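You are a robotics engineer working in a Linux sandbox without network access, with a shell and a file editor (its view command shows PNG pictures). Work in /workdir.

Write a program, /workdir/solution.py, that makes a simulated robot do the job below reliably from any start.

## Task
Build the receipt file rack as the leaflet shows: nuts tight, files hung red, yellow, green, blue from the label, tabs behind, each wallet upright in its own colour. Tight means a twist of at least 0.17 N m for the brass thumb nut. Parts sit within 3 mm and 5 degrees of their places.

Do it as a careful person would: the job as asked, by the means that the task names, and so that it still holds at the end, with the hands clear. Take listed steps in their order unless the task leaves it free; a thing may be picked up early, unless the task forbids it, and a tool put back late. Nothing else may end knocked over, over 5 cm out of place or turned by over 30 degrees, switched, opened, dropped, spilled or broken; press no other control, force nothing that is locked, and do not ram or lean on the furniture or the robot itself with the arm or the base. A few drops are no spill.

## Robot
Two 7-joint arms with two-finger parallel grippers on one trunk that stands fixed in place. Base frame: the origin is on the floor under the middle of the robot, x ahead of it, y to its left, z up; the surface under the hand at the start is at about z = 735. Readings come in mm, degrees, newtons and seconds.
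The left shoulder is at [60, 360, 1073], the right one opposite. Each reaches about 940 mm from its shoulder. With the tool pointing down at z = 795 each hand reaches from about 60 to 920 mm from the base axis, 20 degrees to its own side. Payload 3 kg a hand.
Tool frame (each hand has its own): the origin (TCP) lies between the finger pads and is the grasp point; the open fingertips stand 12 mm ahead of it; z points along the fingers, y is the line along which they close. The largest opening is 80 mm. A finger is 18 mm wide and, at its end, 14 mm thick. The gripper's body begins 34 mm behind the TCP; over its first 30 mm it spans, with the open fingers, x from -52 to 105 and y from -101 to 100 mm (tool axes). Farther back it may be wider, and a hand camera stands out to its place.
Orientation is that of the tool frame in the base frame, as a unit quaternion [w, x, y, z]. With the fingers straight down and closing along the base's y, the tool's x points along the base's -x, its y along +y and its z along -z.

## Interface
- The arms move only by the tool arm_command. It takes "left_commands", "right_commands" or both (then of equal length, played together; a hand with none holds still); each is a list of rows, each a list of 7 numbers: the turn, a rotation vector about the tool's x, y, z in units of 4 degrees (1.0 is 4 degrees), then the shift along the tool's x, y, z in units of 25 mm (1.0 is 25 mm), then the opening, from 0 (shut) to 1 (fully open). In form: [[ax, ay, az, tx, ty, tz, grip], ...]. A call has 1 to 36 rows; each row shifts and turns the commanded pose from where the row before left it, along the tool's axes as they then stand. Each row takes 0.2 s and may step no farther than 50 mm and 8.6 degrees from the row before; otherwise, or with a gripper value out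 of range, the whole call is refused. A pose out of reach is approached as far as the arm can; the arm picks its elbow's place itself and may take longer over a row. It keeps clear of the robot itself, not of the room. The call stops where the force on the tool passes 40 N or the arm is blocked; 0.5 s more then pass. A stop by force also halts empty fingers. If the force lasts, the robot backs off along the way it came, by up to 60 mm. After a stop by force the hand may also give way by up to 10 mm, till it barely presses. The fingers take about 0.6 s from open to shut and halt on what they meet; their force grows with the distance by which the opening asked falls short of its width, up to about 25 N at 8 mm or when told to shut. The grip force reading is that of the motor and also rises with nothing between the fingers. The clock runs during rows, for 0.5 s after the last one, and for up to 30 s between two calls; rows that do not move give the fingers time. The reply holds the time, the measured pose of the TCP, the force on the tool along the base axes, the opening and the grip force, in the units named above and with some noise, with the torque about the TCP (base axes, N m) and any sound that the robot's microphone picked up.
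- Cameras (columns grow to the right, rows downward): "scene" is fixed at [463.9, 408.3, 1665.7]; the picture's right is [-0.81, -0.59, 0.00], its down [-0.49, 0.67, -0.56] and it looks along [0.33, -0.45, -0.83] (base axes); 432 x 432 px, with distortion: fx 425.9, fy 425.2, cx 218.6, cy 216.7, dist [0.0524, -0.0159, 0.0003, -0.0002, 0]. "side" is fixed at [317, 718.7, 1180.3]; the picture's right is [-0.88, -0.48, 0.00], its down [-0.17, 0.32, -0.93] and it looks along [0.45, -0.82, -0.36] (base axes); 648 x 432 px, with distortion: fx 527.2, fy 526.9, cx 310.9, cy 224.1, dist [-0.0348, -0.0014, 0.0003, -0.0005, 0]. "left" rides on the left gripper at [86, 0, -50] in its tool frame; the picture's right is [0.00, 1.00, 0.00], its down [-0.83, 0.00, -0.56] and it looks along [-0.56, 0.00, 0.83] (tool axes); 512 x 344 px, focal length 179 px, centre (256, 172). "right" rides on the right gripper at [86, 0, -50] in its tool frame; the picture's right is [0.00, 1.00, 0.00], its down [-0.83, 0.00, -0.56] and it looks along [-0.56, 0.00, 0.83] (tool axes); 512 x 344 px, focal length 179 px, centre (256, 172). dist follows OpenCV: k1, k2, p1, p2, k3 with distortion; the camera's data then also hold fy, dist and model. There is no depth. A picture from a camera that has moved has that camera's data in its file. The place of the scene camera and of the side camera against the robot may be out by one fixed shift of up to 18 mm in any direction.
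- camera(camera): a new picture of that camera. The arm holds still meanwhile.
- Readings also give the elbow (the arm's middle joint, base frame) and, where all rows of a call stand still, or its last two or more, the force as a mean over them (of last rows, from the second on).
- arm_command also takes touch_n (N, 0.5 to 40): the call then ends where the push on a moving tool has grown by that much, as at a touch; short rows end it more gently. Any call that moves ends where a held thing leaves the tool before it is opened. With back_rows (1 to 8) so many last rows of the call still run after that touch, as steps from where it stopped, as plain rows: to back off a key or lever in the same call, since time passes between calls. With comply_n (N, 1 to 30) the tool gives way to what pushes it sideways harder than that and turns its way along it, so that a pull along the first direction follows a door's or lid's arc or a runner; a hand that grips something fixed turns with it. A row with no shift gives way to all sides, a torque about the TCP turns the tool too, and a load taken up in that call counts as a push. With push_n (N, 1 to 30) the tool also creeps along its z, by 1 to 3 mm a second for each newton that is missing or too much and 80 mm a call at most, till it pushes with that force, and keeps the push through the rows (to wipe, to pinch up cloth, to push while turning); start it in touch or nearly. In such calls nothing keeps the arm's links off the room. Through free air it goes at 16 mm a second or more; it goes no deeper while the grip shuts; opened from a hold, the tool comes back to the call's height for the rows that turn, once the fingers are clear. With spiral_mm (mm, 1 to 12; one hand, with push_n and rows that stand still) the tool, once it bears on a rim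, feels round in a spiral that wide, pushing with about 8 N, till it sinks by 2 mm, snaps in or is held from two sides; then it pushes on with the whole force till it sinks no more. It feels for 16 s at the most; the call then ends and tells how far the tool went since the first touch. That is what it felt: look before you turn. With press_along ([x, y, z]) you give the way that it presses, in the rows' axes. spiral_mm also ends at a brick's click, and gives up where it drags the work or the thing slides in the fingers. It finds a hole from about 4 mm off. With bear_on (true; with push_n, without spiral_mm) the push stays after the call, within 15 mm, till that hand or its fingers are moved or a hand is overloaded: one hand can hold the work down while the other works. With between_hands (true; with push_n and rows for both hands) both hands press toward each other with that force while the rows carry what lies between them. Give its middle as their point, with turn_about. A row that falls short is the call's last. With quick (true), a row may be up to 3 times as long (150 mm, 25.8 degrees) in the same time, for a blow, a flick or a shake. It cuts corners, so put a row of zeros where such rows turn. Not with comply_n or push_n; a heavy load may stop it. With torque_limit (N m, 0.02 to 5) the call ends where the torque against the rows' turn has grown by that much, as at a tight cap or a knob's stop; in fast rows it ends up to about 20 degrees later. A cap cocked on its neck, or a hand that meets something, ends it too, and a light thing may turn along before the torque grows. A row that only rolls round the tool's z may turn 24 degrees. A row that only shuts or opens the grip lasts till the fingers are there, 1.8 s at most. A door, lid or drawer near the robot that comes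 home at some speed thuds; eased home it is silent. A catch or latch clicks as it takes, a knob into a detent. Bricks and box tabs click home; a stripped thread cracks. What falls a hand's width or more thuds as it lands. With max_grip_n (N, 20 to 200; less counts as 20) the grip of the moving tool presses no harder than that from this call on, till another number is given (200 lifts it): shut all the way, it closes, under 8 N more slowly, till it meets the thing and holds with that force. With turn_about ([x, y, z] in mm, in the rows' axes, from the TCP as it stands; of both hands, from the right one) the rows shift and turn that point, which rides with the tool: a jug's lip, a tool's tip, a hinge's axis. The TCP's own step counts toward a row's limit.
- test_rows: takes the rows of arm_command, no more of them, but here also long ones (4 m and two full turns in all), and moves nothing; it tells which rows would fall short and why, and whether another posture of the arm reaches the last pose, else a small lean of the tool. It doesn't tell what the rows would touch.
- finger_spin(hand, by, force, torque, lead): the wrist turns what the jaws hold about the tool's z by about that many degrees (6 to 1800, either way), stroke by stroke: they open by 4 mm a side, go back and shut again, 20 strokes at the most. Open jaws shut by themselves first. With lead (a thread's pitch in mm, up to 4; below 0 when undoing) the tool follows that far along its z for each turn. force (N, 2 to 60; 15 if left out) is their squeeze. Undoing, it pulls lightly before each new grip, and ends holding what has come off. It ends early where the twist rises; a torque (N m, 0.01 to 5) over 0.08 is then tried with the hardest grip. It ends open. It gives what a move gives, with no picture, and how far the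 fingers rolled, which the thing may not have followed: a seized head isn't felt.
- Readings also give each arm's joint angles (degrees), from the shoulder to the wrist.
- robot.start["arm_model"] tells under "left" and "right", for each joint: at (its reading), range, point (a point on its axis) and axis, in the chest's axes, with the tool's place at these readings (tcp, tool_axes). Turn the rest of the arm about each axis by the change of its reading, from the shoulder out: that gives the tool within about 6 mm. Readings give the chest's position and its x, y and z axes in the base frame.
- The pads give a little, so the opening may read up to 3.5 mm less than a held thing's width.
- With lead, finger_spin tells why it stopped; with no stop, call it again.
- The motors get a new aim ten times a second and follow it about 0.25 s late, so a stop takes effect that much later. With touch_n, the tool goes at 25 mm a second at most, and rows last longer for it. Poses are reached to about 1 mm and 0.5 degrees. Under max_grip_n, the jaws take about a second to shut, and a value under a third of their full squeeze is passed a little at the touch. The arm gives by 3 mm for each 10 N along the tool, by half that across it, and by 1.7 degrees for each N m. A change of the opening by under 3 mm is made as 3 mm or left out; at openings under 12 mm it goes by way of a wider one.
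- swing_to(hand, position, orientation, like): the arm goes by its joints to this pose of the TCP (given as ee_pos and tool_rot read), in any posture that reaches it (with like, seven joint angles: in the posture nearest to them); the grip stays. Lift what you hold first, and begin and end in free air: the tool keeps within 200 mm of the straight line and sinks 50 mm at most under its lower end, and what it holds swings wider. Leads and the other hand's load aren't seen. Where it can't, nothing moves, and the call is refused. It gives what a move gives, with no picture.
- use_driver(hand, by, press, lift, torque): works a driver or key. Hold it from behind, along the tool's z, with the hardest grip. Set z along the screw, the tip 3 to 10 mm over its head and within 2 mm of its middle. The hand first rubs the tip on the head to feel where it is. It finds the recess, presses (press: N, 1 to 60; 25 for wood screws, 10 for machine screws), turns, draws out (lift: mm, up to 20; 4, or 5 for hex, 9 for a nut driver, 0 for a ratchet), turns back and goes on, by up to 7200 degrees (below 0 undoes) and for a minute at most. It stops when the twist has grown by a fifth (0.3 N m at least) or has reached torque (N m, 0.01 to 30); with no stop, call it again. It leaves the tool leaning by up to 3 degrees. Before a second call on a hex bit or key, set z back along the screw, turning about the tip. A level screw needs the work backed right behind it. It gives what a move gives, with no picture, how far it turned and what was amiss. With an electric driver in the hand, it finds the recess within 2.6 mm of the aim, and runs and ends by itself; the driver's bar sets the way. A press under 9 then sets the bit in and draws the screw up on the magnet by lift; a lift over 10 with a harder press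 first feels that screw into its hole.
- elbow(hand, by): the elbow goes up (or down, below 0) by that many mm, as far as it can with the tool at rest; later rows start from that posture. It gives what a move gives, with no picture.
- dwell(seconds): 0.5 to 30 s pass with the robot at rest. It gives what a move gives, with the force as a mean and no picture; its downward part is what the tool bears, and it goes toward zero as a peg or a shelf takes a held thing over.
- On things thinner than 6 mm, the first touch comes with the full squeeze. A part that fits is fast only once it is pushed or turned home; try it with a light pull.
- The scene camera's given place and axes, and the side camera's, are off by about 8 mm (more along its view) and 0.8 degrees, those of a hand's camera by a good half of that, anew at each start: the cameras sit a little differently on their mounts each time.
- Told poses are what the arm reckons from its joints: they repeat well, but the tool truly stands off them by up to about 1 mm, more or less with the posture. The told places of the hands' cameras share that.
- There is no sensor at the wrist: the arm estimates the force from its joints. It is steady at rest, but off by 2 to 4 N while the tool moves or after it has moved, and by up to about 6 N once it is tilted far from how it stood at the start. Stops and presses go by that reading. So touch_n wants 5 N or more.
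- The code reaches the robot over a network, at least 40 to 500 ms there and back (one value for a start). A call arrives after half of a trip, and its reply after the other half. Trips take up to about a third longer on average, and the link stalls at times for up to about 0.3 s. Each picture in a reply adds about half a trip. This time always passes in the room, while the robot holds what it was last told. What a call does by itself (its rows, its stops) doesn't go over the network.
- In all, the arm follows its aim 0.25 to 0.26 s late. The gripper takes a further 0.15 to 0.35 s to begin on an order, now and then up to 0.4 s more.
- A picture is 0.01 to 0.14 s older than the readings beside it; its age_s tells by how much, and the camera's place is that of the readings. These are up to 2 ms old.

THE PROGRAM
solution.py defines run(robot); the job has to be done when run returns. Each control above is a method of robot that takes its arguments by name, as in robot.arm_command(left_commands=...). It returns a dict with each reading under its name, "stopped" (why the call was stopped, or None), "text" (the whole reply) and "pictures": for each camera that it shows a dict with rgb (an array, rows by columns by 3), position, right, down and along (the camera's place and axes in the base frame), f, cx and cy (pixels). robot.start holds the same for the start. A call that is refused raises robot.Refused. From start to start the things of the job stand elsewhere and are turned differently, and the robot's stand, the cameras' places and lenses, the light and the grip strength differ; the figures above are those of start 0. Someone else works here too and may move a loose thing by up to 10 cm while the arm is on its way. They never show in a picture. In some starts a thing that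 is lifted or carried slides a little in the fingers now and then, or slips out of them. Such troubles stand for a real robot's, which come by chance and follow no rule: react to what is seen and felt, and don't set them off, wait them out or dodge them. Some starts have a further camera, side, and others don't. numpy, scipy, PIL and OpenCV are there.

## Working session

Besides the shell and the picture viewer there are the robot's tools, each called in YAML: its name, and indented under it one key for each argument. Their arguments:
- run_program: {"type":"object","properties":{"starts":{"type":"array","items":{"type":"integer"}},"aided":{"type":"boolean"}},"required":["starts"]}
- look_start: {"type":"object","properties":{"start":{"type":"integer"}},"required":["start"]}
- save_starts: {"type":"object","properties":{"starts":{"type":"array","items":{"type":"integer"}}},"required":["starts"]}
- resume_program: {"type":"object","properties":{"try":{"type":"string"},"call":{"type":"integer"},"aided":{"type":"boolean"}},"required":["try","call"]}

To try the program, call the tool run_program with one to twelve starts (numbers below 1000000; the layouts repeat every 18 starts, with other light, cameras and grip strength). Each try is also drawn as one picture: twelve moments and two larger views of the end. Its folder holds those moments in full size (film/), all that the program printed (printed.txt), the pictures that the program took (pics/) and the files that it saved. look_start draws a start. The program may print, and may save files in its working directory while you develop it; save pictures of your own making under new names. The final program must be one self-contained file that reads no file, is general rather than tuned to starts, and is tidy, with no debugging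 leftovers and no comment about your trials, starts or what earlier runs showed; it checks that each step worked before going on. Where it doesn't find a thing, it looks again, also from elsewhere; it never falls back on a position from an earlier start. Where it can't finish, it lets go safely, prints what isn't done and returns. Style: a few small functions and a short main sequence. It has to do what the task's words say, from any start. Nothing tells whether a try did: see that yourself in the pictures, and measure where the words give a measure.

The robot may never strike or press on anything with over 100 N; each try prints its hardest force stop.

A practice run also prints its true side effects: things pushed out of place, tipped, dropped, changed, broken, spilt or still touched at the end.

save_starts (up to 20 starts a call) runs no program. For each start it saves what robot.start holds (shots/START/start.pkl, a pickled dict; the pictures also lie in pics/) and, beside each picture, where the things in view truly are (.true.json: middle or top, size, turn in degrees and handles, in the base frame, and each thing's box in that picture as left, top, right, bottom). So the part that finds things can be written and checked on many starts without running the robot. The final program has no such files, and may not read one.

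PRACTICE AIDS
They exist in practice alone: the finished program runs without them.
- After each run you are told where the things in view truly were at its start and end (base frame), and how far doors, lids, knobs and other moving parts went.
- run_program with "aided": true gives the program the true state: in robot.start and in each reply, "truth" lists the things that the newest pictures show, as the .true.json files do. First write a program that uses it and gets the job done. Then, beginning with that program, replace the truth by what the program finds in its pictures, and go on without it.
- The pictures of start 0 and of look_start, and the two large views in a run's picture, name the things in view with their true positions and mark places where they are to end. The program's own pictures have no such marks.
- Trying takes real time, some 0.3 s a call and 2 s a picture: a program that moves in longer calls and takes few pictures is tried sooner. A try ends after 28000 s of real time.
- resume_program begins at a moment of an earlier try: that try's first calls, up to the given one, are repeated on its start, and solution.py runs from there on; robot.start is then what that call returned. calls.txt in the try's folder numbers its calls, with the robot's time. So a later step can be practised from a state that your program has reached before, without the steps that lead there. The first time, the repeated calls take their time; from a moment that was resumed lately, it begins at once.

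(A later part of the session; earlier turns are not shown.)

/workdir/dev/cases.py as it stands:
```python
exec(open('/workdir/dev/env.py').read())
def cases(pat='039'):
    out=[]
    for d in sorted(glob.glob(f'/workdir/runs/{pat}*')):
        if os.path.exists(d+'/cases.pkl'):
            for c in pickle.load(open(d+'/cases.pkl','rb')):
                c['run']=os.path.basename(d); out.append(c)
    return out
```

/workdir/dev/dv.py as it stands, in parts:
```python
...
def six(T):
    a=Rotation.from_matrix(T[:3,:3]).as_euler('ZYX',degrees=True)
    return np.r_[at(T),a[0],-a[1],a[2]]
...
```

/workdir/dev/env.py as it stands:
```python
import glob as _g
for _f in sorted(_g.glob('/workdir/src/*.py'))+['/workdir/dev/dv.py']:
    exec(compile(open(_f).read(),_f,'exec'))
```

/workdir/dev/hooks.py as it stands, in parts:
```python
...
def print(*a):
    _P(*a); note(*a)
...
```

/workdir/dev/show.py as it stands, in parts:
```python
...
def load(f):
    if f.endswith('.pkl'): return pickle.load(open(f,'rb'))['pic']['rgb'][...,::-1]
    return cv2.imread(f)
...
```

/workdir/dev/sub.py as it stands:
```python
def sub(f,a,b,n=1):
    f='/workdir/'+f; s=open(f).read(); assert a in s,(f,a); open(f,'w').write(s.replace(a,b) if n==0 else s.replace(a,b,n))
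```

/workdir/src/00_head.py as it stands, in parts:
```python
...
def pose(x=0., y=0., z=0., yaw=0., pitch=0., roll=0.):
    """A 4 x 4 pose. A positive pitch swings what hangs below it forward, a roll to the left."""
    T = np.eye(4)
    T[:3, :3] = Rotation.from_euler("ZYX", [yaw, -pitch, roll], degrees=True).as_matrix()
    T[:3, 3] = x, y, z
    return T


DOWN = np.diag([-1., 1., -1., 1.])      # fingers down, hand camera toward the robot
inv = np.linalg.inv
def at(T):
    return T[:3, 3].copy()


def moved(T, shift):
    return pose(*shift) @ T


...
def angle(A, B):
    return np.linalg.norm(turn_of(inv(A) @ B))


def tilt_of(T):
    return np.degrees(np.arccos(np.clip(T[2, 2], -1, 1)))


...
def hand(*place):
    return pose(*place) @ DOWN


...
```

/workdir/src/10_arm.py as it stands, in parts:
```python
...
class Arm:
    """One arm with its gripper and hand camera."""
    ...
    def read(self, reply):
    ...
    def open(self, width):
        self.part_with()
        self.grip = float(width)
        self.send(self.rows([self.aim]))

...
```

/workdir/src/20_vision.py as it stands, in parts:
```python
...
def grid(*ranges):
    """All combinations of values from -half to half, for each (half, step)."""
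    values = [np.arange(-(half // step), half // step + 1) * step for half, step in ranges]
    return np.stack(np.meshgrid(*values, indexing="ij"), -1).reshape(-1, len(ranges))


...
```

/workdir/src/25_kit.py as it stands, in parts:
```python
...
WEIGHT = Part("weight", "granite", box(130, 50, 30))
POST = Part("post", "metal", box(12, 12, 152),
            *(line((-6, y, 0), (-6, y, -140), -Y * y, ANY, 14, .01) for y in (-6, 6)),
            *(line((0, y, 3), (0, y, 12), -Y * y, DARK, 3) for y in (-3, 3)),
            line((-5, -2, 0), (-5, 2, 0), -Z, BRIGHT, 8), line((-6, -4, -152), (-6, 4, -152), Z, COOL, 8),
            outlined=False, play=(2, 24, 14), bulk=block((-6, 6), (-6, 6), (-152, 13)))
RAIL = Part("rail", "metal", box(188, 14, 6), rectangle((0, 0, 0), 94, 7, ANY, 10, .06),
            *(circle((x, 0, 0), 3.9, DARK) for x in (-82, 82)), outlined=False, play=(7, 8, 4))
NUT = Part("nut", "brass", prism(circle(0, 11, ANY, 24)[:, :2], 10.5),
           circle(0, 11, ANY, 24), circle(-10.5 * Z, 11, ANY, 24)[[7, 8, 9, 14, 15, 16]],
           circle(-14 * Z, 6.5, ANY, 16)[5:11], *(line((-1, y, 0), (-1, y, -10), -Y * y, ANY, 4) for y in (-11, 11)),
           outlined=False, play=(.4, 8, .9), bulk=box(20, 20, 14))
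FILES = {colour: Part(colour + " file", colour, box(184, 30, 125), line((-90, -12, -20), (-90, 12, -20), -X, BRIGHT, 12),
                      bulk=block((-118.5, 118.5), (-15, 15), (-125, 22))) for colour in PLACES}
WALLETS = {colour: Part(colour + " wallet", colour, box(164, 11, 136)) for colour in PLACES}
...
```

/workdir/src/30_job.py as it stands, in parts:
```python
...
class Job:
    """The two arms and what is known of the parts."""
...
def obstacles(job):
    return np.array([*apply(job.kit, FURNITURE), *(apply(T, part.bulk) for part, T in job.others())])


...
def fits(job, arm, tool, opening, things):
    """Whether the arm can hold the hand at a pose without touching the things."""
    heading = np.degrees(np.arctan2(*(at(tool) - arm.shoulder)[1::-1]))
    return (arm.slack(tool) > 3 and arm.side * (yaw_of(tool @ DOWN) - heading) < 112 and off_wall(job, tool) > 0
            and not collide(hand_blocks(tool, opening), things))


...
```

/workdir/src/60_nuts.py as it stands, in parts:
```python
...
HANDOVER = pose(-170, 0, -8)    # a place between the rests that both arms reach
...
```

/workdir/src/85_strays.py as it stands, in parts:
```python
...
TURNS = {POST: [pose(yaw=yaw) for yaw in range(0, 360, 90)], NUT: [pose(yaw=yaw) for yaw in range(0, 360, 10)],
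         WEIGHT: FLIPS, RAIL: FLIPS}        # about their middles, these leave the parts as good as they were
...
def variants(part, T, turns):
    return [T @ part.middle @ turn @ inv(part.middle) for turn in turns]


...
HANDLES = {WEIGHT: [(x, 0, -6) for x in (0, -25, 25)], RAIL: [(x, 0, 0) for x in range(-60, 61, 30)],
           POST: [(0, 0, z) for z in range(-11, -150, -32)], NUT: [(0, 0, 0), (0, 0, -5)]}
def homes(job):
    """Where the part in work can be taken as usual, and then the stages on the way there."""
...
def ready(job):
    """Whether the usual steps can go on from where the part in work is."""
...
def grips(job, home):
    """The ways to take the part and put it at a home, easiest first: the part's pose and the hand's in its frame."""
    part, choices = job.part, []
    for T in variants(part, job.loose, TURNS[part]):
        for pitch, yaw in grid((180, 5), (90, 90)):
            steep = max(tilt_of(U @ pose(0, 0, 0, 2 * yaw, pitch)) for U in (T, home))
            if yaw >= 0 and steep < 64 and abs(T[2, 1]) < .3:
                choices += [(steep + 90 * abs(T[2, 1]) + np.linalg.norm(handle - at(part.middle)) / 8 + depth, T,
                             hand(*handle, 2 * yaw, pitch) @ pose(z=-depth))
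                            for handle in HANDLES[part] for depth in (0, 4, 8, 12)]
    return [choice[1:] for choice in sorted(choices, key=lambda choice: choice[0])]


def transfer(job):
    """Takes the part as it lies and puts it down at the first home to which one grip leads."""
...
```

```bash
cd /workdir && cat > dev/fake.py <<'E'
exec(open('/workdir/dev/cases.py').read())
import time
class FR:
    Refused=RuntimeError; last={'time_s':0}
    start=pickle.load(open('/workdir/shots/0/start.pkl','rb'))
def _send(self,rows,**o):
    self.tool=self.aim; return False
Arm.send=_send; Arm.follows=lambda s,*t:True; Arm.unwind=lambda s:None
def _shut(self,t,g): self.holding,self.load,self.width=t,inv(g),t
Arm.shut=_shut
def fake(yb=14,nposts=0,rails=0,part=POST):
    job=Job(FR()); job.kit=pose(800,yb,766); job.base=pose(772,yb,766)
    job.stock=[*((POST, job.kit @ pose(x, -182, 130)) for x in (-80, -25, 30, 85)[nposts+(part is POST):]),*((RAIL, job.kit @ pose(x, 0, -8, 90)) for x in (-190, -143)[rails+(part is RAIL):])]
    job.stock+=[(FILES[c],job.kit@pose(-5,207+66*i,103)) for i,c in enumerate(('green','red','blue','yellow'))]
    job.stock+=[(WALLETS[c],job.kit@pose(10,-245-52*i,114)) for i,c in enumerate(('green','red','blue','yellow')) if WALLETS[c] is not part]
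    job.fitted=[(WEIGHT,pose(30,0,14,90))]*(part is not WEIGHT)+[(POST,pose(*s+(0,0,136))) for s in (FAR_LEFT,NEAR_LEFT,NEAR_RIGHT,FAR_RIGHT)[:nposts]]+[(RAIL,pose(0,y,142)) for y in (-106,106)[:rails]]
    job.part=part; job.origin=job.kit
    for a in (job.left,job.right): a.aim=a.tool=hand(480,a.side*350,1040)
    return job
def go(job,T,n=4):
    job.loose=T; t0=time.time(); print('--',job.part.name,(six(T)-np.r_[0,job.kit[1,3],0,0,0,0]).round(),len(job.fitted))
    for _ in range(n):
        job.loose=min(variants(job.part,job.loose,TURNS[job.part]),key=lambda T:angle(T,job.origin))
        if ready(job): print('   ready',round(time.time()-t0,1)); return
        try: transfer(job)
        except Trouble as e: print('   X',e,round(time.time()-t0,1)); return
        if job.part is NUT:
            t=tilt_of(job.loose); job.loose=job.kit@HANDOVER@(pose() if t<60 else pose(z=-3,pitch=90))
def note(*a):
    if a[0]=='transfer': print('  ',a[1],a[2].round(),a[3].round(),a[4].round()[[0,2,3,4]],round(a[5]))
E
python3 - <<'E'
exec(open('/workdir/dev/fake.py').read())
def lying(x,y,z,yaw): return pose(x,y,z,yaw,-90)@pose(z=76)
for yb,n,x,y,z,yaw in ((14,0,716,-76,772,90),(14,0,700,74,772,90),(-86,1,738,43,772,70),(64,1,750,90,772,10),(14,2,740,-100,772,130),(14,3,790,-140,770,10),(14,3,800,-150,750,180),(14,3,856,-30,772,90),(14,0,656,-66,764,-100)):
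    job=fake(yb,n); go(job,lying(x,yb+y,z,yaw))
job=fake(14,4,2,NUT)
for T in (pose(640,300,755,40,90),pose(640,300,744,40,180),pose(760,180,758),pose(720,0,780),pose(560,300,749)):
    go(job,T)
job=fake(14,0,0,WEIGHT); go(job,pose(620,-40,788,30)); go(job,pose(800,14,788,90,0,10))
job=fake(14,4,0,RAIL); go(job,pose(620,-150,750,30)); go(job,pose(720,-30,772,60))
E
```

```text
-- post [716.   0. 772.  90. -90.   0.] 1
   right [716. -55. 782.  90. -30.  -0.] [ 690. -226.  827.    0.   60.    0.] [-10. -69.   0.  60.] 882
   ready 0.4
-- post [700. 150. 772.  90. -90.   0.] 1
   right [700.  89. 780.  90.  -0.  -0.] [ 622. -311.  758.   90.   -0.    0.] [ -8. -75.   0.  90.] 858
   right [ 622. -311.  758.  -90.   -0.    0.] [ 622. -311.  762.  -90.   -0.    0.] [-12. -75. 180. -90.] 780
   right [ 622. -311.  758.  -90.   -0.    0.] [ 622. -311.  762.  -90.   -0.    0.] [-12. -75. 180. -90.] 780
   right [ 622. -311.  758.  -90.   -0.    0.] [ 622. -311.  762.  -90.   -0.    0.] [-12. -75. 180. -90.] 780
-- post [764. 114. 772.  70. -90.   0.] 2
   right [738. -42. 780.  70.  -0.  -0.] [ 622. -411.  758.   90.   -0.    0.] [ -8. -75.   0.  90.] 858
   right [ 622. -411.  758.  -90.   -0.    0.] [ 622. -411.  762.  -90.   -0.    0.] [-12. -75. 180. -90.] 780
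   right [ 622. -411.  758.  -90.   -0.    0.] [ 622. -411.  762.  -90.   -0.    0.] [-12. -75. 180. -90.] 780
   right [ 622. -411.  758.  -90.   -0.    0.] [ 622. -411.  762.  -90.   -0.    0.] [-12. -75. 180. -90.] 780
-- post [825. 103. 772.  10. -90.   0.] 2
   right [687. 143. 780.  10.   5.  -0.] [ 622. -326.  758.   90.    5.    0.] [  -8. -140.  180.   85.] 858
   right [ 622. -261.  758.  -90.    0.   -0.] [ 622. -261.  762.  -90.   -0.    0.] [-12. -75. 180. -90.] 780
   right [ 622. -261.  758.  -90.    0.   -0.] [ 622. -261.  762.  -90.   -0.    0.] [-12. -75. 180. -90.] 780
   right [ 622. -261.  758.  -90.    0.   -0.] [ 622. -261.  762.  -90.   -0.    0.] [-12. -75. 180. -90.] 780
-- post [691. -42. 772. 130. -90.   0.] 3
   right [736. -81. 782. -50.  30.   0.] [ 690. -226.  827.  180.  -60.    0.] [-10. -69. 180. -60.] 857
   ready 0.5
-- post [ 865. -127.  770.   10.  -90.    0.] 4
   right [ 852. -115.  782.   10.   10.    0.] [ 622. -249.  762.   90.   10.    0.] [-12. -13. 180.  80.] 887
   right [ 622. -311.  758.  -90.   -0.    0.] [ 622. -311.  762.  -90.   -0.    0.] [-12. -75. 180. -90.] 780
   right [ 622. -311.  758.  -90.   -0.    0.] [ 622. -311.  762.  -90.   -0.    0.] [-12. -75. 180. -90.] 780
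   right [ 622. -311.  758.  -90.   -0.    0.] [ 622. -311.  762.  -90.   -0.    0.] [-12. -75. 180. -90.] 780
-- post [ 724. -150.  750.  180.  -90.    0.] 4
   X the post lies where the hands cannot take it 1.2
-- post [856.  46. 772.  90. -90.   0.] 4
   X the post lies where the hands cannot take it 0.2
-- post [ 643. -141.  764. -100.  -90.    0.] 1
   right [ 644. -122.  774.   80.   30.    0.] [ 690. -226.  891.  180.  -60.    0.] [-10.  -5. 180. -60.] 849
   ready 0.4
-- nut [640. 286. 755.  40.  90.   0.] 7
   X the nut lies where the hands cannot take it 4.2
-- nut [ 640.  286.  744. -140.    0.  180.] 7
   X the nut lies where the hands cannot take it 7.1
-- nut [760. 166. 758.   0.  -0.   0.] 7
   X the nut lies where the hands cannot take it 16.5
-- nut [720. -14. 780.   0.  -0.   0.] 7
   right [720.   0. 780.  90.  -0.   0.] [630.  14. 758.   0.  -0.   0.] [ 0.  0.  0. -0.] 883
   ready 0.7
-- nut [560. 286. 749.   0.  -0.   0.] 7
   left [560. 300. 749.   0.  -0.   0.] [630.  14. 758.   0.  -0.   0.] [ 0.  0.  0. -0.] 771
   ready 0.7
-- weight [620. -54. 788.  30.  -0.   0.] 0
   right [620. -40. 782.  30.  -0.   0.] [ 635. -256.  768.    0.   -0.    0.] [ 0. -6.  0. -0.] 818
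   right [ 635. -256.  764.   -0.   -0.    0.] [ 635. -256.  768.    0.   -0.    0.] [ 0. -6.  0. -0.] 786
   right [ 635. -256.  764.   -0.   -0.    0.] [ 635. -256.  768.    0.   -0.    0.] [ 0. -6.  0. -0.] 786
   right [ 635. -256.  764.   -0.   -0.    0.] [ 635. -256.  768.    0.   -0.    0.] [ 0. -6.  0. -0.] 786
-- weight [800.   0. 788.  90.  -0.  10.] 0
   left [801.  46. 792. -83.  34. -12.] [ 603. -256.  778.    0.   35.    0.] [-32.   4.   0.  35.] 978
   right [ 635. -256.  764.   -0.    0.   -0.] [ 635. -256.  768.    0.   -0.    0.] [ 0. -6.  0. -0.] 786
   right [ 635. -256.  764.   -0.    0.   -0.] [ 635. -256.  768.    0.   -0.    0.] [ 0. -6.  0. -0.] 786
   right [ 635. -256.  764.   -0.    0.   -0.] [ 635. -256.  768.    0.   -0.    0.] [ 0. -6.  0. -0.] 786
-- rail [ 620. -164.  750.   30.   -0.    0.] 5
   right [ 620. -150.  758.   30.   -0.    0.] [610.  14. 766.  90.  -0.   0.] [ 0.  8.  0. -0.] 958
   right [610.  14. 758.  90.  -0.   0.] [610.  14. 762.  90.  -0.   0.] [ 0.  4.  0. -0.] 780
   right [610.  14. 758.  90.  -0.   0.] [610.  14. 762.  90.  -0.   0.] [ 0.  4.  0. -0.] 780
   right [610.  14. 758.  90.  -0.   0.] [610.  14. 762.  90.  -0.   0.] [ 0.  4.  0. -0.] 780
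-- rail [720. -44. 772.  60.  -0.   0.] 5
   left [ 720.  -30.  780. -120.   -0.    0.] [610.  14. 766. -90.  -0.   0.] [  0.   8. 180.  -0.] 941
   right [610.  14. 758.  90.  -0.   0.] [610.  14. 762.  90.  -0.   0.] [ 0.  4.  0. -0.] 780
   right [610.  14. 758.  90.  -0.   0.] [610.  14. 762.  90.  -0.   0.] [ 0.  4.  0. -0.] 780
   right [610.  14. 758.  90.  -0.   0.] [610.  14. 762.  90.  -0.   0.] [ 0.  4.  0. -0.] 780<stdin>:4: UserWarning: Gimbal lock detected. Setting third angle to zero since it is not possible to uniquely determine all angles.
<string>:25: UserWarning: Gimbal lock detected. Setting third angle to zero since it is not possible to uniquely determine all angles.
<stdin>:7: UserWarning: Gimbal lock detected. Setting third angle to zero since it is not possible to uniquely determine all angles.
```

```bash
cd /workdir && python3 - <<'E'
exec(open('/workdir/dev/sub.py').read())
sub('dev/fake.py',"        if job.part is NUT:\n","        job.loose=moved(job.loose,(0,0,4))\n        if job.part is NUT:\n")
sub('dev/fake.py',"import time","import time,warnings; warnings.simplefilter('ignore')")
sub('src/85_strays.py','''    for T in variants(part, job.loose, TURNS[part]):
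        for pitch, yaw in grid((180, 5), (90, 90)):
            steep = max(tilt_of(U @ pose(0, 0, 0, 2 * yaw, pitch)) for U in (T, home))
            if yaw >= 0 and steep < 64 and abs(T[2, 1]) < .3:
                choices += [(steep + 90 * abs(T[2, 1]) + np.linalg.norm(handle - at(part.middle)) / 8 + depth, T,
                             hand(*handle, 2 * yaw, pitch) @ pose(z=-depth))
                            for handle in HANDLES[part] for depth in (0, 4, 8, 12)]
''','''    leans = [pose(0, 0, 0, yaw, pitch) for yaw in (0, 180) for pitch in range(-180, 180, 5)]
    for T in sorted(variants(part, job.loose, TURNS[part]), key=lambda T: round(abs(T[2, 1]), 1))[:18]:
        for lean in leans * int(abs(T[2, 1]) < .3):
            steep = max(tilt_of(T @ lean), tilt_of(home @ lean))
            choices += [(steep + 90 * abs(T[2, 1]) + np.linalg.norm(handle - at(part.middle)) / 8 + depth, T,
                         moved(lean, handle) @ DOWN @ pose(z=-depth))
                        for handle in HANDLES[part] for depth in (0, 4, 8, 12) if steep < 64]
''')
E
python3 - <<'E'
exec(open('/workdir/dev/fake.py').read())
def lying(x,y,z,yaw): return pose(x,y,z,yaw,-90)@pose(z=76)
for yb,n,x,y,z,yaw in ((14,0,700,74,772,90),(-86,1,738,43,772,70),(64,1,750,90,772,10),(14,3,790,-140,770,10)):
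    job=fake(yb,n); go(job,lying(x,yb+y,z,yaw))
job=fake(14,4,2,NUT); job.loose=pose(640,300,755,40,90); things=obstacles(job)
for home in homes(job):
    G=grips(job,home); print(len(G),[sum(fits(job,job.left,f(T,g),34,things) for T,g in G) for f in (lambda T,g:T@g,lambda T,g:home@g)],sum(fits(job,job.left,T@g,34,things) and fits(job,job.left,home@g,34,things) for T,g in G))
E
```

```text
-- post [700. 150. 772.  90. -90.   0.] 1
   right [700.  89. 780.  90.  -0.  -0.] [ 622. -311.  758.   90.   -0.    0.] [ -8. -75.   0.  90.] 858
   right [ 622. -305.  760.   90.  -30.   -0.] [ 690. -226.  827.    0.   60.    0.] [-10. -69.   0.  60.] 860
   ready 0.8
-- post [764. 114. 772.  70. -90.   0.] 2
   right [738. -42. 780.  70.  -0.  -0.] [ 622. -411.  758.   90.   -0.    0.] [ -8. -75.   0.  90.] 858
   right [ 622. -405.  760.   90.  -30.   -0.] [ 690. -326.  827.    0.   60.    0.] [-10. -69.   0.  60.] 860
   ready 0.8
-- post [825. 103. 772.  10. -90.   0.] 2
   right [687. 143. 780.  10.   5.  -0.] [ 622. -326.  758.   90.    5.    0.] [  -8. -140.  180.   85.] 858
   right [ 622. -255.  760.   90.  -30.    0.] [ 690. -176.  827.    0.   60.    0.] [-10. -69.   0.  60.] 860
   ready 0.7
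-- post [ 865. -127.  770.   10.  -90.    0.] 4
   right [ 852. -115.  782.   10.   10.    0.] [ 622. -249.  762.   90.   10.    0.] [-12. -13. 180.  80.] 887
   right [ 622. -305.  760.   90.  -30.   -0.] [ 690. -226.  827.    0.   60.    0.] [-10. -69.   0.  60.] 860
   ready 0.6
672 [0, np.int64(48)] 0
768 [0, np.int64(141)] 0
768 [0, np.int64(225)] 0
1104 [0, np.int64(699)] 0
1104 [0, np.int64(618)] 0
```

```bash
cd /workdir && ls && wc -l src/* dev/* && cat dev/cfg.py && cat src/00_head.py src/10_arm.py
```

```text
__pycache__
dev
pics
runs
shots
solution.py
src
start0
tools_truth.py
v
   101 src/00_head.py
   132 src/10_arm.py
   263 src/20_vision.py
    61 src/25_kit.py
   242 src/30_job.py
    77 src/40_weight.py
    55 src/50_posts.py
    47 src/55_rails.py
   140 src/60_nuts.py
    85 src/70_files.py
    41 src/80_wallets.py
   219 src/85_strays.py
    71 src/90_main.py
    43 dev/base0.py
     5 dev/build.sh
     8 dev/cases.py
     6 dev/cfg.py
    39 dev/dv.py
     3 dev/env.py
    31 dev/fake.py
    18 dev/geo.py
    84 dev/hooks.py
     2 dev/log.sh
     7 dev/pics.py
     3 dev/s.sh
    15 dev/show.py
     2 dev/sub.py
     4 dev/sum.sh
    10 dev/t.py
    23 dev/t2.py
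    15 dev/t_cal.py
    27 dev/t_geo.py
    63 dev/t_hunt.py
    19 dev/t_loc.py
    25 dev/t_sight.py
    14 dev/t_stock.py
    68 dev/vis0.py
  2068 total
LAST=10
def before(job,i,step):
    rng=np.random.default_rng(int(abs(job.left.mount[0])*1e5)+i); DROP[0]=None
    if step[1] is WEIGHT and rng.random()<.6: DROP[:]=[rng.integers(1,14),'weight']
    if step[1] is POST and rng.random()<.5: DROP[:]=[rng.integers(4,9),'post']
    if step[1] is RAIL and rng.random()<.5: DROP[:]=[rng.integers(3,13),'rail']
"""Builds the receipt file rack: weight, posts, rails, nuts, files, wallets.

Lengths are in mm and angles in degrees. Every part is found by fitting its edges to pictures of
the hand cameras, which are calibrated on the rack's base at the start.
"""
import cv2
import numpy as np
from scipy.spatial.transform import Rotation

X, Y, Z = np.eye(3)


class Trouble(Exception):
    """A step did not work."""


# ---------------------------------------------------------------- poses

def vec(*values):
    return np.array(values, float)


def unit(v):
    return v / np.maximum(np.linalg.norm(v, axis=-1, keepdims=True), 1e-9)


def pose(x=0., y=0., z=0., yaw=0., pitch=0., roll=0.):
    """A 4 x 4 pose. A positive pitch swings what hangs below it forward, a roll to the left."""
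    T = np.eye(4)
    T[:3, :3] = Rotation.from_euler("ZYX", [yaw, -pitch, roll], degrees=True).as_matrix()
    T[:3, 3] = x, y, z
    return T


DOWN = np.diag([-1., 1., -1., 1.])      # fingers down, hand camera toward the robot
inv = np.linalg.inv


def at(T):
    return T[:3, 3].copy()


def moved(T, shift):
    return pose(*shift) @ T


def apply(T, points):
    return np.asarray(points, float) @ T[:3, :3].T + T[:3, 3]


def turn_of(T):
    return Rotation.from_matrix(T[:3, :3]).as_rotvec(degrees=True)


def angle(A, B):
    return np.linalg.norm(turn_of(inv(A) @ B))


def tilt_of(T):
    return np.degrees(np.arccos(np.clip(T[2, 2], -1, 1)))


def yaw_of(T):
    return np.degrees(np.arctan2(-T[0, 1], T[1, 1]))


def about(point, turn):
    """The motion that turns things about a point by a rotation vector."""
    T = np.eye(4)
    T[:3, :3] = Rotation.from_rotvec(turn, degrees=True).as_matrix()
    return pose(*point) @ T @ pose(*-np.asarray(point))


def numbers(T):
    """The six numbers from which pose builds T."""
    return np.r_[at(T), Rotation.from_matrix(T[:3, :3]).as_euler("ZYX", degrees=True) * (1, -1, 1)]


def hand(*place):
    return pose(*place) @ DOWN


def blend(A, B, share):
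    """A tool pose on the way from A to B, on which the hand never turns its back to the robot."""
    if angle(A, B) < 45:
        return pose(*share * (at(B) - at(A))) @ about(at(A), share * turn_of(B @ inv(A))) @ A
    return hand(*(1 - share) * numbers(A @ DOWN) + share * numbers(B @ DOWN))


def raised(T, height):
    return moved(T, (0, 0, max(0, height - T[2, 3])))


def distance(A, B):
    return np.linalg.norm(at(A) - at(B))


def shifted_to(T, x, y):
    return moved(T, (x - T[0, 3], y - T[1, 3], 0))


# ---------------------------------------------------------------- arms

STRETCH = 719.          # shoulder to wrist, with the elbow straight


class Arm:
    """One arm with its gripper and hand camera."""

    def __init__(self, job, robot, name):
        self.job, self.robot, self.name, self.side = job, robot, name, 1 if name == "left" else -1
        self.shoulder = vec(*robot.start["chest position"]) + robot.start["arm_model"][name]["point"][0]
        self.mount, self.bias, self.white = np.zeros(6), np.zeros(3), np.ones(3)
        self.read(robot.start)
        self.aim, self.grip, self.holding = self.tool, min(self.width, 80.), False

    def read(self, reply):
        w, x, y, z = reply[self.name + "_tool_rot"]
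        self.tool = pose(*reply[self.name + "_ee_pos"] - self.bias)
        self.tool[:3, :3] = Rotation.from_quat([x, y, z, w]).as_matrix()
        self.width = reply[self.name + "_gripper_width"]
        self.force = vec(*reply[self.name + "_wrist_force"])
        self.torque = vec(*reply[self.name + "_ft_torque"])
        self.joints = reply[self.name + "_joint angles"]

    def slack(self, T):
        """By how much the wrist stays within the arm's stretch at this tool pose."""
        wrist = at(T) - 207 * T[:3, 2] - self.shoulder
        along = wrist @ T[:3, 2]
        return STRETCH - np.hypot(along, np.sqrt(wrist @ wrist - along ** 2) - 88)

    def rows(self, targets, step=40., turn=8.):
        """Rows that lead through the targets, in the whole tenths in which the arm takes them."""
        rows = []
        for target in targets:
            start = self.aim
            sweep = angle(start, target)
            if sweep >= 45:
                sweep = np.abs(numbers(target @ DOWN) - numbers(start @ DOWN))[3:].sum()
            count = np.ceil(max(1, distance(start, target) / step, sweep / turn))
            for share in np.arange(1, count + 1) / count:
                change = inv(self.aim) @ blend(start, target, share)
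                spin, shift = turn_of(change).round(1), at(change).round(1)
                rows.append([*(spin / 4).tolist(), *(shift / 25).tolist(), self.grip / 80])
                self.aim = self.aim @ pose(*shift) @ about((0, 0, 0), spin)
        return rows

    def follows(self, *targets):
        """Asks the robot whether the arm can go along a path."""
        aim, rows = self.aim, self.rows(targets, 300, 30)
        self.aim = aim
        text = self.robot.test_rows(**{self.name + "_commands": rows[:36]})["text"]
        note("test", len(rows), text[:300])  #dev
        return "short by" not in text

    def send(self, rows, **options):
        """Plays rows and tells whether they were stopped."""
        for first in range(0, len(rows), 36):
            reply = self.robot.arm_command(**{self.name + "_commands": rows[first:first + 36]}, **options)
            self.read(reply)
            short = "short by" in reply["text"]
            if reply["stopped"] or short:
                self.aim = self.tool
            if self.holding and self.width < max(self.holding - 1.5, self.holding / 2):
                self.part_with()
                note("LOST", self.job.part.name, six(self.job.loose), self.width, "after", self.robot.last["time_s"] - self.since, at(self.tool) - self.whence)  #dev
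                raise Trouble(f"the {self.job.part.name} slipped out of the fingers")
            if short:
                raise Trouble(f"the {self.name} arm cannot reach that far")
            if reply["stopped"]:
                return True
        return False

    def glide(self, *targets, step=40., turn=8.):
        """Commands a path, whether or not the hand is in touch with something."""
        if self.send(self.rows(targets, step, turn)):
            raise Trouble(f"the {self.name} hand met something on its way")

    def move(self, *targets, step=40., turn=8., within=3.):
        """Goes along a path that ends in free air, and makes up for what the hand is off at the end."""
        self.glide(*targets, step=step, turn=turn)
        error = inv(self.aim) @ self.tool
        if max(np.linalg.norm(at(error)), 2.5 * np.linalg.norm(turn_of(error))) > within:
            self.aim = self.tool
            self.glide(targets[-1])

    def unwind(self):
        """Brings the joints back to their easy posture; the hand ends where it began."""
        x, y, z, w = Rotation.from_matrix(self.aim[:3, :3]).as_quat().tolist()
        self.read(self.robot.swing_to(hand=self.name, position=(at(self.aim) + self.bias).tolist(),
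                                      orientation=[w, x, y, z], like=[0, -20, 0, 145, 0, 55, 0]))

    def feel(self, target, force=5., step=3.):
        """Moves slowly and tells whether the hand touched something."""
        start = self.aim
        touched = self.send(self.rows([target], step), touch_n=force)
        if touched:
            way = at(target) - at(start)
            self.aim = blend(start, target, (at(self.tool) - at(start)) @ way / (way @ way))
        return touched

    def press(self, target, force, way=-Z, step=4., **options):
        """Moves while it pushes one way with a force."""
        along = (way @ self.aim[:3, :3]).tolist()
        self.send(self.rows(4 * [target], step), push_n=force, press_along=along, **options)
        self.aim = moved(self.aim, way * ((at(self.tool) - at(self.aim)) @ way))

    def part_with(self):
        """Notes where the held part leaves the fingers."""
        if self.holding:
            self.job.loose, self.holding = self.tool @ self.load, False

    def open(self, width):
        self.part_with()
        self.grip = float(width)
        self.send(self.rows([self.aim]))

    def shut(self, thickness, grip):
        """Takes hold of a part of about that thickness, with the hand at grip in the part's frame."""
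        self.open(0)
        if not max(thickness - 4, .3) < self.width < thickness + 2.5:
            raise Trouble(f"the grip closed to {self.width} mm on a part of {thickness} mm")
        self.holding, self.load = self.width, inv(grip)
        self.since, self.whence = self.robot.last["time_s"], at(self.tool)  #dev

    def look(self):
        self.send(self.rows([self.aim]))
        picture = self.robot.camera(camera=self.name)["pictures"][self.name]
        picture["position"] = picture["position"] - self.bias
        self.view = View(picture, self.mount, self.white, self.tool, self.width)
        return self.view
```

```bash
cd /workdir && cat src/20_vision.py src/25_kit.py
```

```text
# ---------------------------------------------------------------- pictures

# A tone is the way in which the colour changes when an edge is crossed into a part.
BRIGHT = vec(1, 1, 1) / 3
DARK = -BRIGHT
WARM = vec(.7, 0, -.7)
PAPER = vec(0, .5, .5)
COOL = vec(-.3, 0, 1)
ANY = vec(0, 0, 0)

FIX = (0, 1)            # a range that is not searched

# Hue, its spread, and the range of saturation of each material.
COLOURS = {"wood": (29, 9, .35, .85), "granite": (40, 14, .15, .42), "brass": (43, 8, .5, 1.),
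           "red": (2, 14, .4, 1.), "yellow": (45, 9, .5, 1.), "green": (131, 30, .25, 1.),
           "blue": (218, 22, .35, 1.)}


def sample(image, pixels):
    pixels = np.clip(pixels, -9, 999).astype(np.float32)
    return cv2.remap(image, pixels[..., 0], pixels[..., 1], cv2.INTER_CUBIC, borderMode=cv2.BORDER_REPLICATE)


class View:
    """A picture of a hand camera, with the camera's corrected place."""

    def __init__(self, picture, mount, white, tool, opening):
        self.rgb = (picture["rgb"] / white).astype(np.float32)
        self.focal, self.centre = picture["f"], vec(picture["cx"], picture["cy"]) - .5
        self.told = np.eye(4)
        self.told[:3] = np.column_stack([picture[k] for k in ("right", "down", "along", "position")])
        self.tool, self.opening, self.blocks = tool, opening, []
        self.remount(mount)

    def remount(self, mount):
        self.camera = self.told @ pose(*mount)
        self.eye = at(self.camera)

    def project(self, points):
        local = (points - self.eye) @ self.camera[:3, :3]
        return self.centre + self.focal * local[..., :2] / np.maximum(local[..., 2:], 1.)

    def pick(self, image, points):
        """The values of an image where the points appear."""
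        pixels = np.clip(np.rint(self.project(points)), 0, vec(*image.shape[::-1]) - 1).astype(int)
        return image[pixels[..., 1], pixels[..., 0]]

    def shows(self, points):
        """Which points lie within the picture and are not behind a finger or a known part."""
        pixels = self.project(points)
        seen = np.all((pixels > 2) & (pixels < vec(*self.rgb.shape[1::-1]) - 3), axis=-1)
        eye, ends = apply(inv(self.tool), self.eye), apply(inv(self.tool), points)
        for x in (-9, 0, 9):
            share = (eye[0] - x) / np.maximum(eye[0] - ends[..., 0], 1e-6)
            cut = eye + share[..., None] * (ends - eye)
            side = np.abs(cut[..., 1]) - self.opening / 2 - np.clip(-.5 * (cut[..., 2] + 8), 0, 12)
            seen &= ~((share < 1) & (cut[..., 2] < 13.5) & (side > -1.5) & (side < 17))
        for shape, T in self.blocks:
            eye, ends = apply(inv(T), self.eye), apply(inv(T), points)
            low, high = ((bound - eye) / (ends - eye + 1e-9)
                         for bound in (shape.min((0, 1)) - 1.5, shape.max((0, 1)) + 1.5))
            enter, leave = np.minimum(low, high).max(-1), np.maximum(low, high).min(-1)
            seen &= (enter > leave) | (enter > 1) | (leave < 0)
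        return seen

    def likeness(self, colour):
        """For each pixel, from 0 to 1, how much it looks like a material; a half behind the fingers."""
        h, s, v = cv2.split(cv2.cvtColor(cv2.GaussianBlur(self.rgb, (0, 0), .7), cv2.COLOR_RGB2HSV))
        if colour == "metal":
            ground = cv2.morphologyEx(cv2.GaussianBlur(v, (0, 0), 1), cv2.MORPH_OPEN, np.ones((31, 31)))
            like = np.clip((v / (ground + 1) - 1.1) / .2, 0, 1) * np.clip((.22 - s) / .08, 0, 1)
        else:
            hue, spread, low, high = COLOURS[colour]
            like = (np.clip(3 - 2.5 * np.abs((h - hue + 180) % 360 - 180) / spread, 0, 1)
                    * np.clip((s - low) / .1 + .5, 0, 1) * np.clip((high - s) / .1 + 1, 0, 1)
                    * np.clip(v / 6 - 1, 0, 1))
            like = np.maximum(like, (v < 16) * cv2.dilate(cv2.blur(like, (3, 3)), np.ones((31, 31))))
        pixels = np.dstack(np.meshgrid(np.arange(h.shape[1]), np.arange(h.shape[0])))
        rays = np.dstack([(pixels - self.centre) / self.focal, np.ones_like(h)])
        return np.where(self.shows(apply(self.camera, 900 * rays)), like, .5).astype(np.float32)

    def sharpness(self):
        """For each pixel, from 0 to 1, how much of an edge it lies on."""
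        rise = cv2.morphologyEx(cv2.GaussianBlur(self.rgb, (0, 0), .6), cv2.MORPH_GRADIENT, np.ones((3, 3)))
        return 1 - 30 / (np.linalg.norm(rise, axis=2) + 30)

    def grey(self, points):
        """The camera's colour cast, from points that mostly lie on grey surfaces."""
        colours = sample(self.rgb, self.project(points)[None])[0][self.shows(points)] + 1
        colours /= colours.mean(1, keepdims=True)
        cast = np.median(colours, 0)
        for radius in (.2, .12, .07):
            cast = colours[np.linalg.norm(colours - cast, axis=1) < radius].mean(0)
        return cast


def line(a, b, inward, tone, count=6, trim=.12):
    """Edge samples from a to b. Each row holds a point, its tangent, the way inward and the tone."""
    a, b = vec(*a), vec(*b)
    points = a + np.linspace(trim, 1 - trim, count)[:, None] * (b - a)
    return np.hstack([points, np.tile(np.r_[unit(b - a), inward, tone], (count, 1))])


def rectangle(centre, half_x, half_y, tone, count=6, trim=.12):
    corners = [vec(*centre) + (i * half_x, j * half_y, 0) for i, j in ((1, 1), (-1, 1), (-1, -1), (1, -1))]
    return np.vstack([line(a, b, np.cross(Z, unit(b - a)), tone, count, trim)
                      for a, b in zip(corners, corners[1:] + corners[:1])])


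def circle(centre, radius, tone, count=12):
    angles = (np.arange(count) + .5) * 2 * np.pi / count
    out = np.column_stack([np.cos(angles), np.sin(angles), 0 * angles])
    return np.hstack([centre + radius * out, np.cross(Z, out), -out, np.tile(tone, (count, 1))])


def placed(edges, T):
    turn = T[:3, :3].T
    return np.hstack([apply(T, edges[:, :3]), edges[:, 3:6] @ turn, edges[:, 6:9] @ turn, edges[:, 9:]])


def contrast(change, tones):
    return np.where(tones.any(-1), np.sum(change * tones, -1), np.linalg.norm(change, axis=-1) / 2)


def find_edges(view, edges, span, faint=4.):
    """Searches across each edge sample: the normals, the places along them, and which were found."""
    points, tones = edges[:, :3], edges[:, 9:]
    pixels = view.project(points)
    along = unit(view.project(points + edges[:, 3:6]) - pixels)
    normal = along[:, ::-1] * (1, -1)
    normal *= np.sign(np.sum(normal * (view.project(points + edges[:, 6:9]) - pixels), 1))[:, None]
    steps = np.arange(-span - 1.5, span + 1.6, .5)
    colours = sum(sample(view.rgb, (pixels + k * along)[:, None] + steps[:, None] * normal[:, None])
                  for k in (-1, 0, 1)) / 3
    rise = contrast(colours[:, 4:] - colours[:, :-4], tones[:, None])
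    best, rows = np.argmax(rise[:, 1:-1], 1) + 1, np.arange(len(edges))
    before, peak, after = (rise[rows, best + k] for k in (-1, 0, 1))
    found = (peak > faint) & (peak >= before) & (peak >= after) & view.shows(points)
    offset = steps[2 + best] + .25 * (before - after) / np.minimum(before - 2 * peak + after, -1e-6)
    return normal, np.sum(normal * pixels, 1) + offset, found


def fit(views, model, doubt, spans=(5, 3, 2)):
    """Fits the numbers x of model(x, view) -> edges, which lie within about doubt of zero.

    Returns x and the share of the visible edge samples that the pictures bear out.
    """
    x, doubt = np.zeros(len(doubt)), vec(*doubt)
    for span in spans:
        marks = [find_edges(view, model(x, view), span) for view in views]

        def misses(x):
            pixels = [view.project(model(x, view)[:, :3]) for view in views]
            return np.concatenate([(np.sum(normal * p, 1) - place)[found]
                                   for p, (normal, place, found) in zip(pixels, marks)])

        miss = misses(x)
        slope = np.column_stack([(misses(x + d) - miss) / .02 for d in .02 * np.eye(len(x))])
        step = np.zeros(len(x))
        for scale in span * vec(1, .5, .3, .2, .2, .2):
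            weighted = slope.T / (1 + ((miss + slope @ step) / scale) ** 2) ** 2
            step = -np.linalg.solve(weighted @ slope + np.diag(.25 / doubt ** 2),
                                    weighted @ miss + .25 * x / doubt ** 2)
        x = x + step
    visible = sum(view.shows(model(x, view)[:, :3]).sum() for view in views)
    return x, np.sum(np.abs(misses(x)) < .8) / max(visible, 12)


def prism(footprint, height):
    """The top and the bottom corners of a part whose origin is the middle of its top."""
    return np.array([[(x, y, z) for x, y in footprint] for z in (0, -height)], float)


def box(length, width, height):
    return prism([(i * length / 2, j * width / 2) for i, j in ((1, 1), (-1, 1), (-1, -1), (1, -1))], height)


def block(xs, ys, zs):
    """A box between two bounds along each axis."""
    return box(np.ptp(xs), np.ptp(ys), np.ptp(zs)) + (np.mean(xs), np.mean(ys), max(zs))


def ridges(shape):
    """Samples along all edges of a prism: point, tangent, and the normals of the two faces that meet."""
    (top, bottom), samples = shape, []
    sides = unit(np.cross(np.roll(top, -1, 0) - top, Z))
    for i in range(len(top)):
        for a, b, face in ((top[i - 1], top[i], Z), (bottom[i - 1], bottom[i], -Z), (top[i], bottom[i], sides[i])):
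            samples.append(line(a, b, sides[i - 1], face, int(np.clip(np.linalg.norm(b - a) / 4, 2, 20)), .06))
    return np.vstack(samples)


def bounding(ridge, eye):
    """Which samples of a prism's edges lie on its outline, from each place of the eye in the prism's frame."""
    first, second = (eye @ face.T > np.sum(ridge[:, :3] * face, 1) for face in (ridge[:, 6:9], ridge[:, 9:]))
    return first != second


def outline(shape, T, view):
    """The edges that bound a prism in a view, in the prism's own frame."""
    ridge = ridges(shape)
    ridge = ridge[bounding(ridge, apply(inv(T), view.eye))]
    return np.hstack([ridge[:, :6], -ridge[:, 6:9] - ridge[:, 9:], 0 * ridge[:, :3]])


def grid(*ranges):
    """All combinations of values from -half to half, for each (half, step)."""
    values = [np.arange(-(half // step), half // step + 1) * step for half, step in ranges]
    return np.stack(np.meshgrid(*values, indexing="ij"), -1).reshape(-1, len(ranges))


def poses(rows):
    """Many poses at once, from rows of the six numbers that pose takes."""
    T = np.tile(np.eye(4), (len(rows), 1, 1))
    T[:, :3, :3] = Rotation.from_euler("ZYX", rows[:, 3:] * (1, -1, 1), degrees=True).as_matrix()
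    T[:, :3, 3] = rows[:, :3]
    return T


def spread(T, points):
    """The points of a part in each of many poses."""
    return points @ T[:, :3, :3].transpose(0, 2, 1) + T[:, None, :3, 3]


def support(view, edges, T):
    """For each of many poses, from 0 to 1, how well the picture shows edges where a part's would lie."""
    middle, ahead, inside = (view.project(spread(T, edges[:, :3] + d)) for d in (0, edges[:, 3:6], edges[:, 6:9]))
    normal = unit(ahead - middle)[..., ::-1] * (1, -1)
    normal *= np.sign(np.sum(normal * (inside - middle), -1, keepdims=True))
    rise = contrast(sample(view.rgb, middle + normal) - sample(view.rgb, middle - normal), edges[:, 9:]).clip(0)
    return (rise / (rise + 13)).mean(1)


def fill(view, like, shape, T, margin, thinning=1):
    """For each of many poses, how full of its colour a prism is, and by how much fuller than its surroundings."""
    ridge = ridges(shape)[::thinning]
    outward = np.clip(ridge[:, 6:9] + ridge[:, 9:], -1, 1)
    inner = ridge[:, :3] - outward * np.minimum(margin, .35 * np.ptp(shape, axis=(0, 1)))
    full = view.pick(like, spread(T, inner)).mean(1)
    rim = bounding(ridge, np.einsum("nji,nj->ni", T[:, :3, :3], view.eye - T[:, :3, 3]))
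    return full, full - np.average(view.pick(like, spread(T, ridge[:, :3] + outward * margin)), 1, rim + 1e-6)


def search(view, part, guess, ranges, pivot=np.eye(4)):
    """The pose near a guess at which a part best fills a patch of its colour and meets edges, and how full it is.

    The ranges are (half width, step) for x, y, z, yaw and pitch, in the part's frame.
    """
    like = view.likeness(part.colour)
    for _ in range(3):
        T, step = guess @ pivot @ poses(grid(*ranges, FIX)) @ inv(pivot), min(ranges[0][1], ranges[1][1])
        if len(T) > 3000:
            T = T[np.argsort(-fill(view, like, part.shape, T, max(1.5, step), 11)[0])[:max(3000, len(T) // 20)]]
        full, score = fill(view, like, part.shape, T, max(1.5, step))
        if step <= 1:
            edges = part.edges(guess, view)
            edges = edges[view.shows(apply(guess, edges[:, :3]))]
            score = score * (part.colour != "metal") + 2 * support(view, edges, T)
        guess = T[np.argmax(score)]
        ranges = [(min(half, step), step / 2) for half, step in ranges]
    return guess, full[np.argmax(score)]


# ---------------------------------------------------------------- the kit

class Part:
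    """A kind of part. Its origin is the middle of its top; the fingers close along its y.

    It is known in pictures by its colour and outline, or by the given edges. Its play is how far
    it is looked for in the fingers: along its x, along its z and in pitch. Its bulk includes what
    stands out from its shape.
    """

    def __init__(self, name, colour, shape, *marks, outlined=True, play=(4, 12, 12), bulk=None):
        self.name, self.colour, self.shape, self.marks, self.play = name, colour, shape, marks, play
        self.outlined, self.bulk = outlined, shape if bulk is None else bulk
        self.thickness, self.middle = np.ptp(shape[..., 1]), pose(*shape.mean((0, 1)))

    def edges(self, T, view):
        return np.vstack([*self.marks, *[outline(self.shape, T, view)] * self.outlined])


MAT = 744.              # height of the mat on which the kit lies

# Places on the base, from the middle of its top; its label is toward -x.
SOCKETS = FAR_LEFT, NEAR_LEFT, FAR_RIGHT, NEAR_RIGHT = [vec(i * 82, j * 106, 0) for j in (1, -1) for i in (1, -1)]
POCKET = vec(30, 0, 0)
PLACES = {"blue": 51., "green": 17., "yellow": -17., "red": -51.}       # of the files along the rails
POST_TOP = 136.                 # of a fitted post's square part
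RAIL_TOP = POST_TOP + 6
NUT_TOP = RAIL_TOP + 14         # of a tight nut
FILE_TOP = RAIL_TOP + 7         # of a hung file's walls
WALLET_TOP = FILE_TOP + 15      # of a wallet that stands in its file
LABEL = block((-101, -73), (-41, 41), (-20, 0))
BASE_EDGES = np.vstack([np.delete(rectangle((0, 0, 0), 100, 125, WARM, 12, .05), np.s_[12:24], 0),
                        *(rectangle(socket, 6.2, 6.2, (DARK - WARM) / 2, 3, .25) for socket in SOCKETS),
                        rectangle(POCKET, 25.7, 65.7, DARK, 8), rectangle((-84, 0, 0), 10.4, 40.4, PAPER)])

BASE = Part("base", "wood", box(200, 250, 22))
WEIGHT = Part("weight", "granite", box(130, 50, 30))
POST = Part("post", "metal", box(12, 12, 152),
            *(line((-6, y, 0), (-6, y, -140), -Y * y, ANY, 14, .01) for y in (-6, 6)),
            *(line((0, y, 3), (0, y, 12), -Y * y, DARK, 3) for y in (-3, 3)),
            line((-5, -2, 0), (-5, 2, 0), -Z, BRIGHT, 8), line((-6, -4, -152), (-6, 4, -152), Z, COOL, 8),
            outlined=False, play=(2, 24, 14), bulk=block((-6, 6), (-6, 6), (-152, 13)))
RAIL = Part("rail", "metal", box(188, 14, 6), rectangle((0, 0, 0), 94, 7, ANY, 10, .06),
            *(circle((x, 0, 0), 3.9, DARK) for x in (-82, 82)), outlined=False, play=(7, 8, 4))
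NUT = Part("nut", "brass", prism(circle(0, 11, ANY, 24)[:, :2], 10.5),
           circle(0, 11, ANY, 24), circle(-10.5 * Z, 11, ANY, 24)[[7, 8, 9, 14, 15, 16]],
           circle(-14 * Z, 6.5, ANY, 16)[5:11], *(line((-1, y, 0), (-1, y, -10), -Y * y, ANY, 4) for y in (-11, 11)),
           outlined=False, play=(.4, 8, .9), bulk=box(20, 20, 14))
FILES = {colour: Part(colour + " file", colour, box(184, 30, 125), line((-90, -12, -20), (-90, 12, -20), -X, BRIGHT, 12),
                      bulk=block((-118.5, 118.5), (-15, 15), (-125, 22))) for colour in PLACES}
WALLETS = {colour: Part(colour + " wallet", colour, box(164, 11, 136)) for colour in PLACES}

# What stands fixed round the kit, from the middle of the base's top as it lies at first.
TABLE_FRONT = block((-262, -217), (-600, 600), (-120, -31))
LEAFLET = block((135, 330), (-330, 330), (-31, 300))
FURNITURE = [TABLE_FRONT, LEAFLET, block((-217, 500), (-600, 600), (-120, -31)),
             block((-215, 130), (-440, 470), (-31, -22)), block((-500, 500), (-700, -625), (-120, 700)),
             *(block((-212, -129), (y - 5, y + 5), (-22, -14)) for y in (-48, 48)),         # the rails' rests
             *(block((x - 13, x + 13), (-195, -169), (-22, -10)) for x in (-80, -25, 30, 85))]      # the posts' holders
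```

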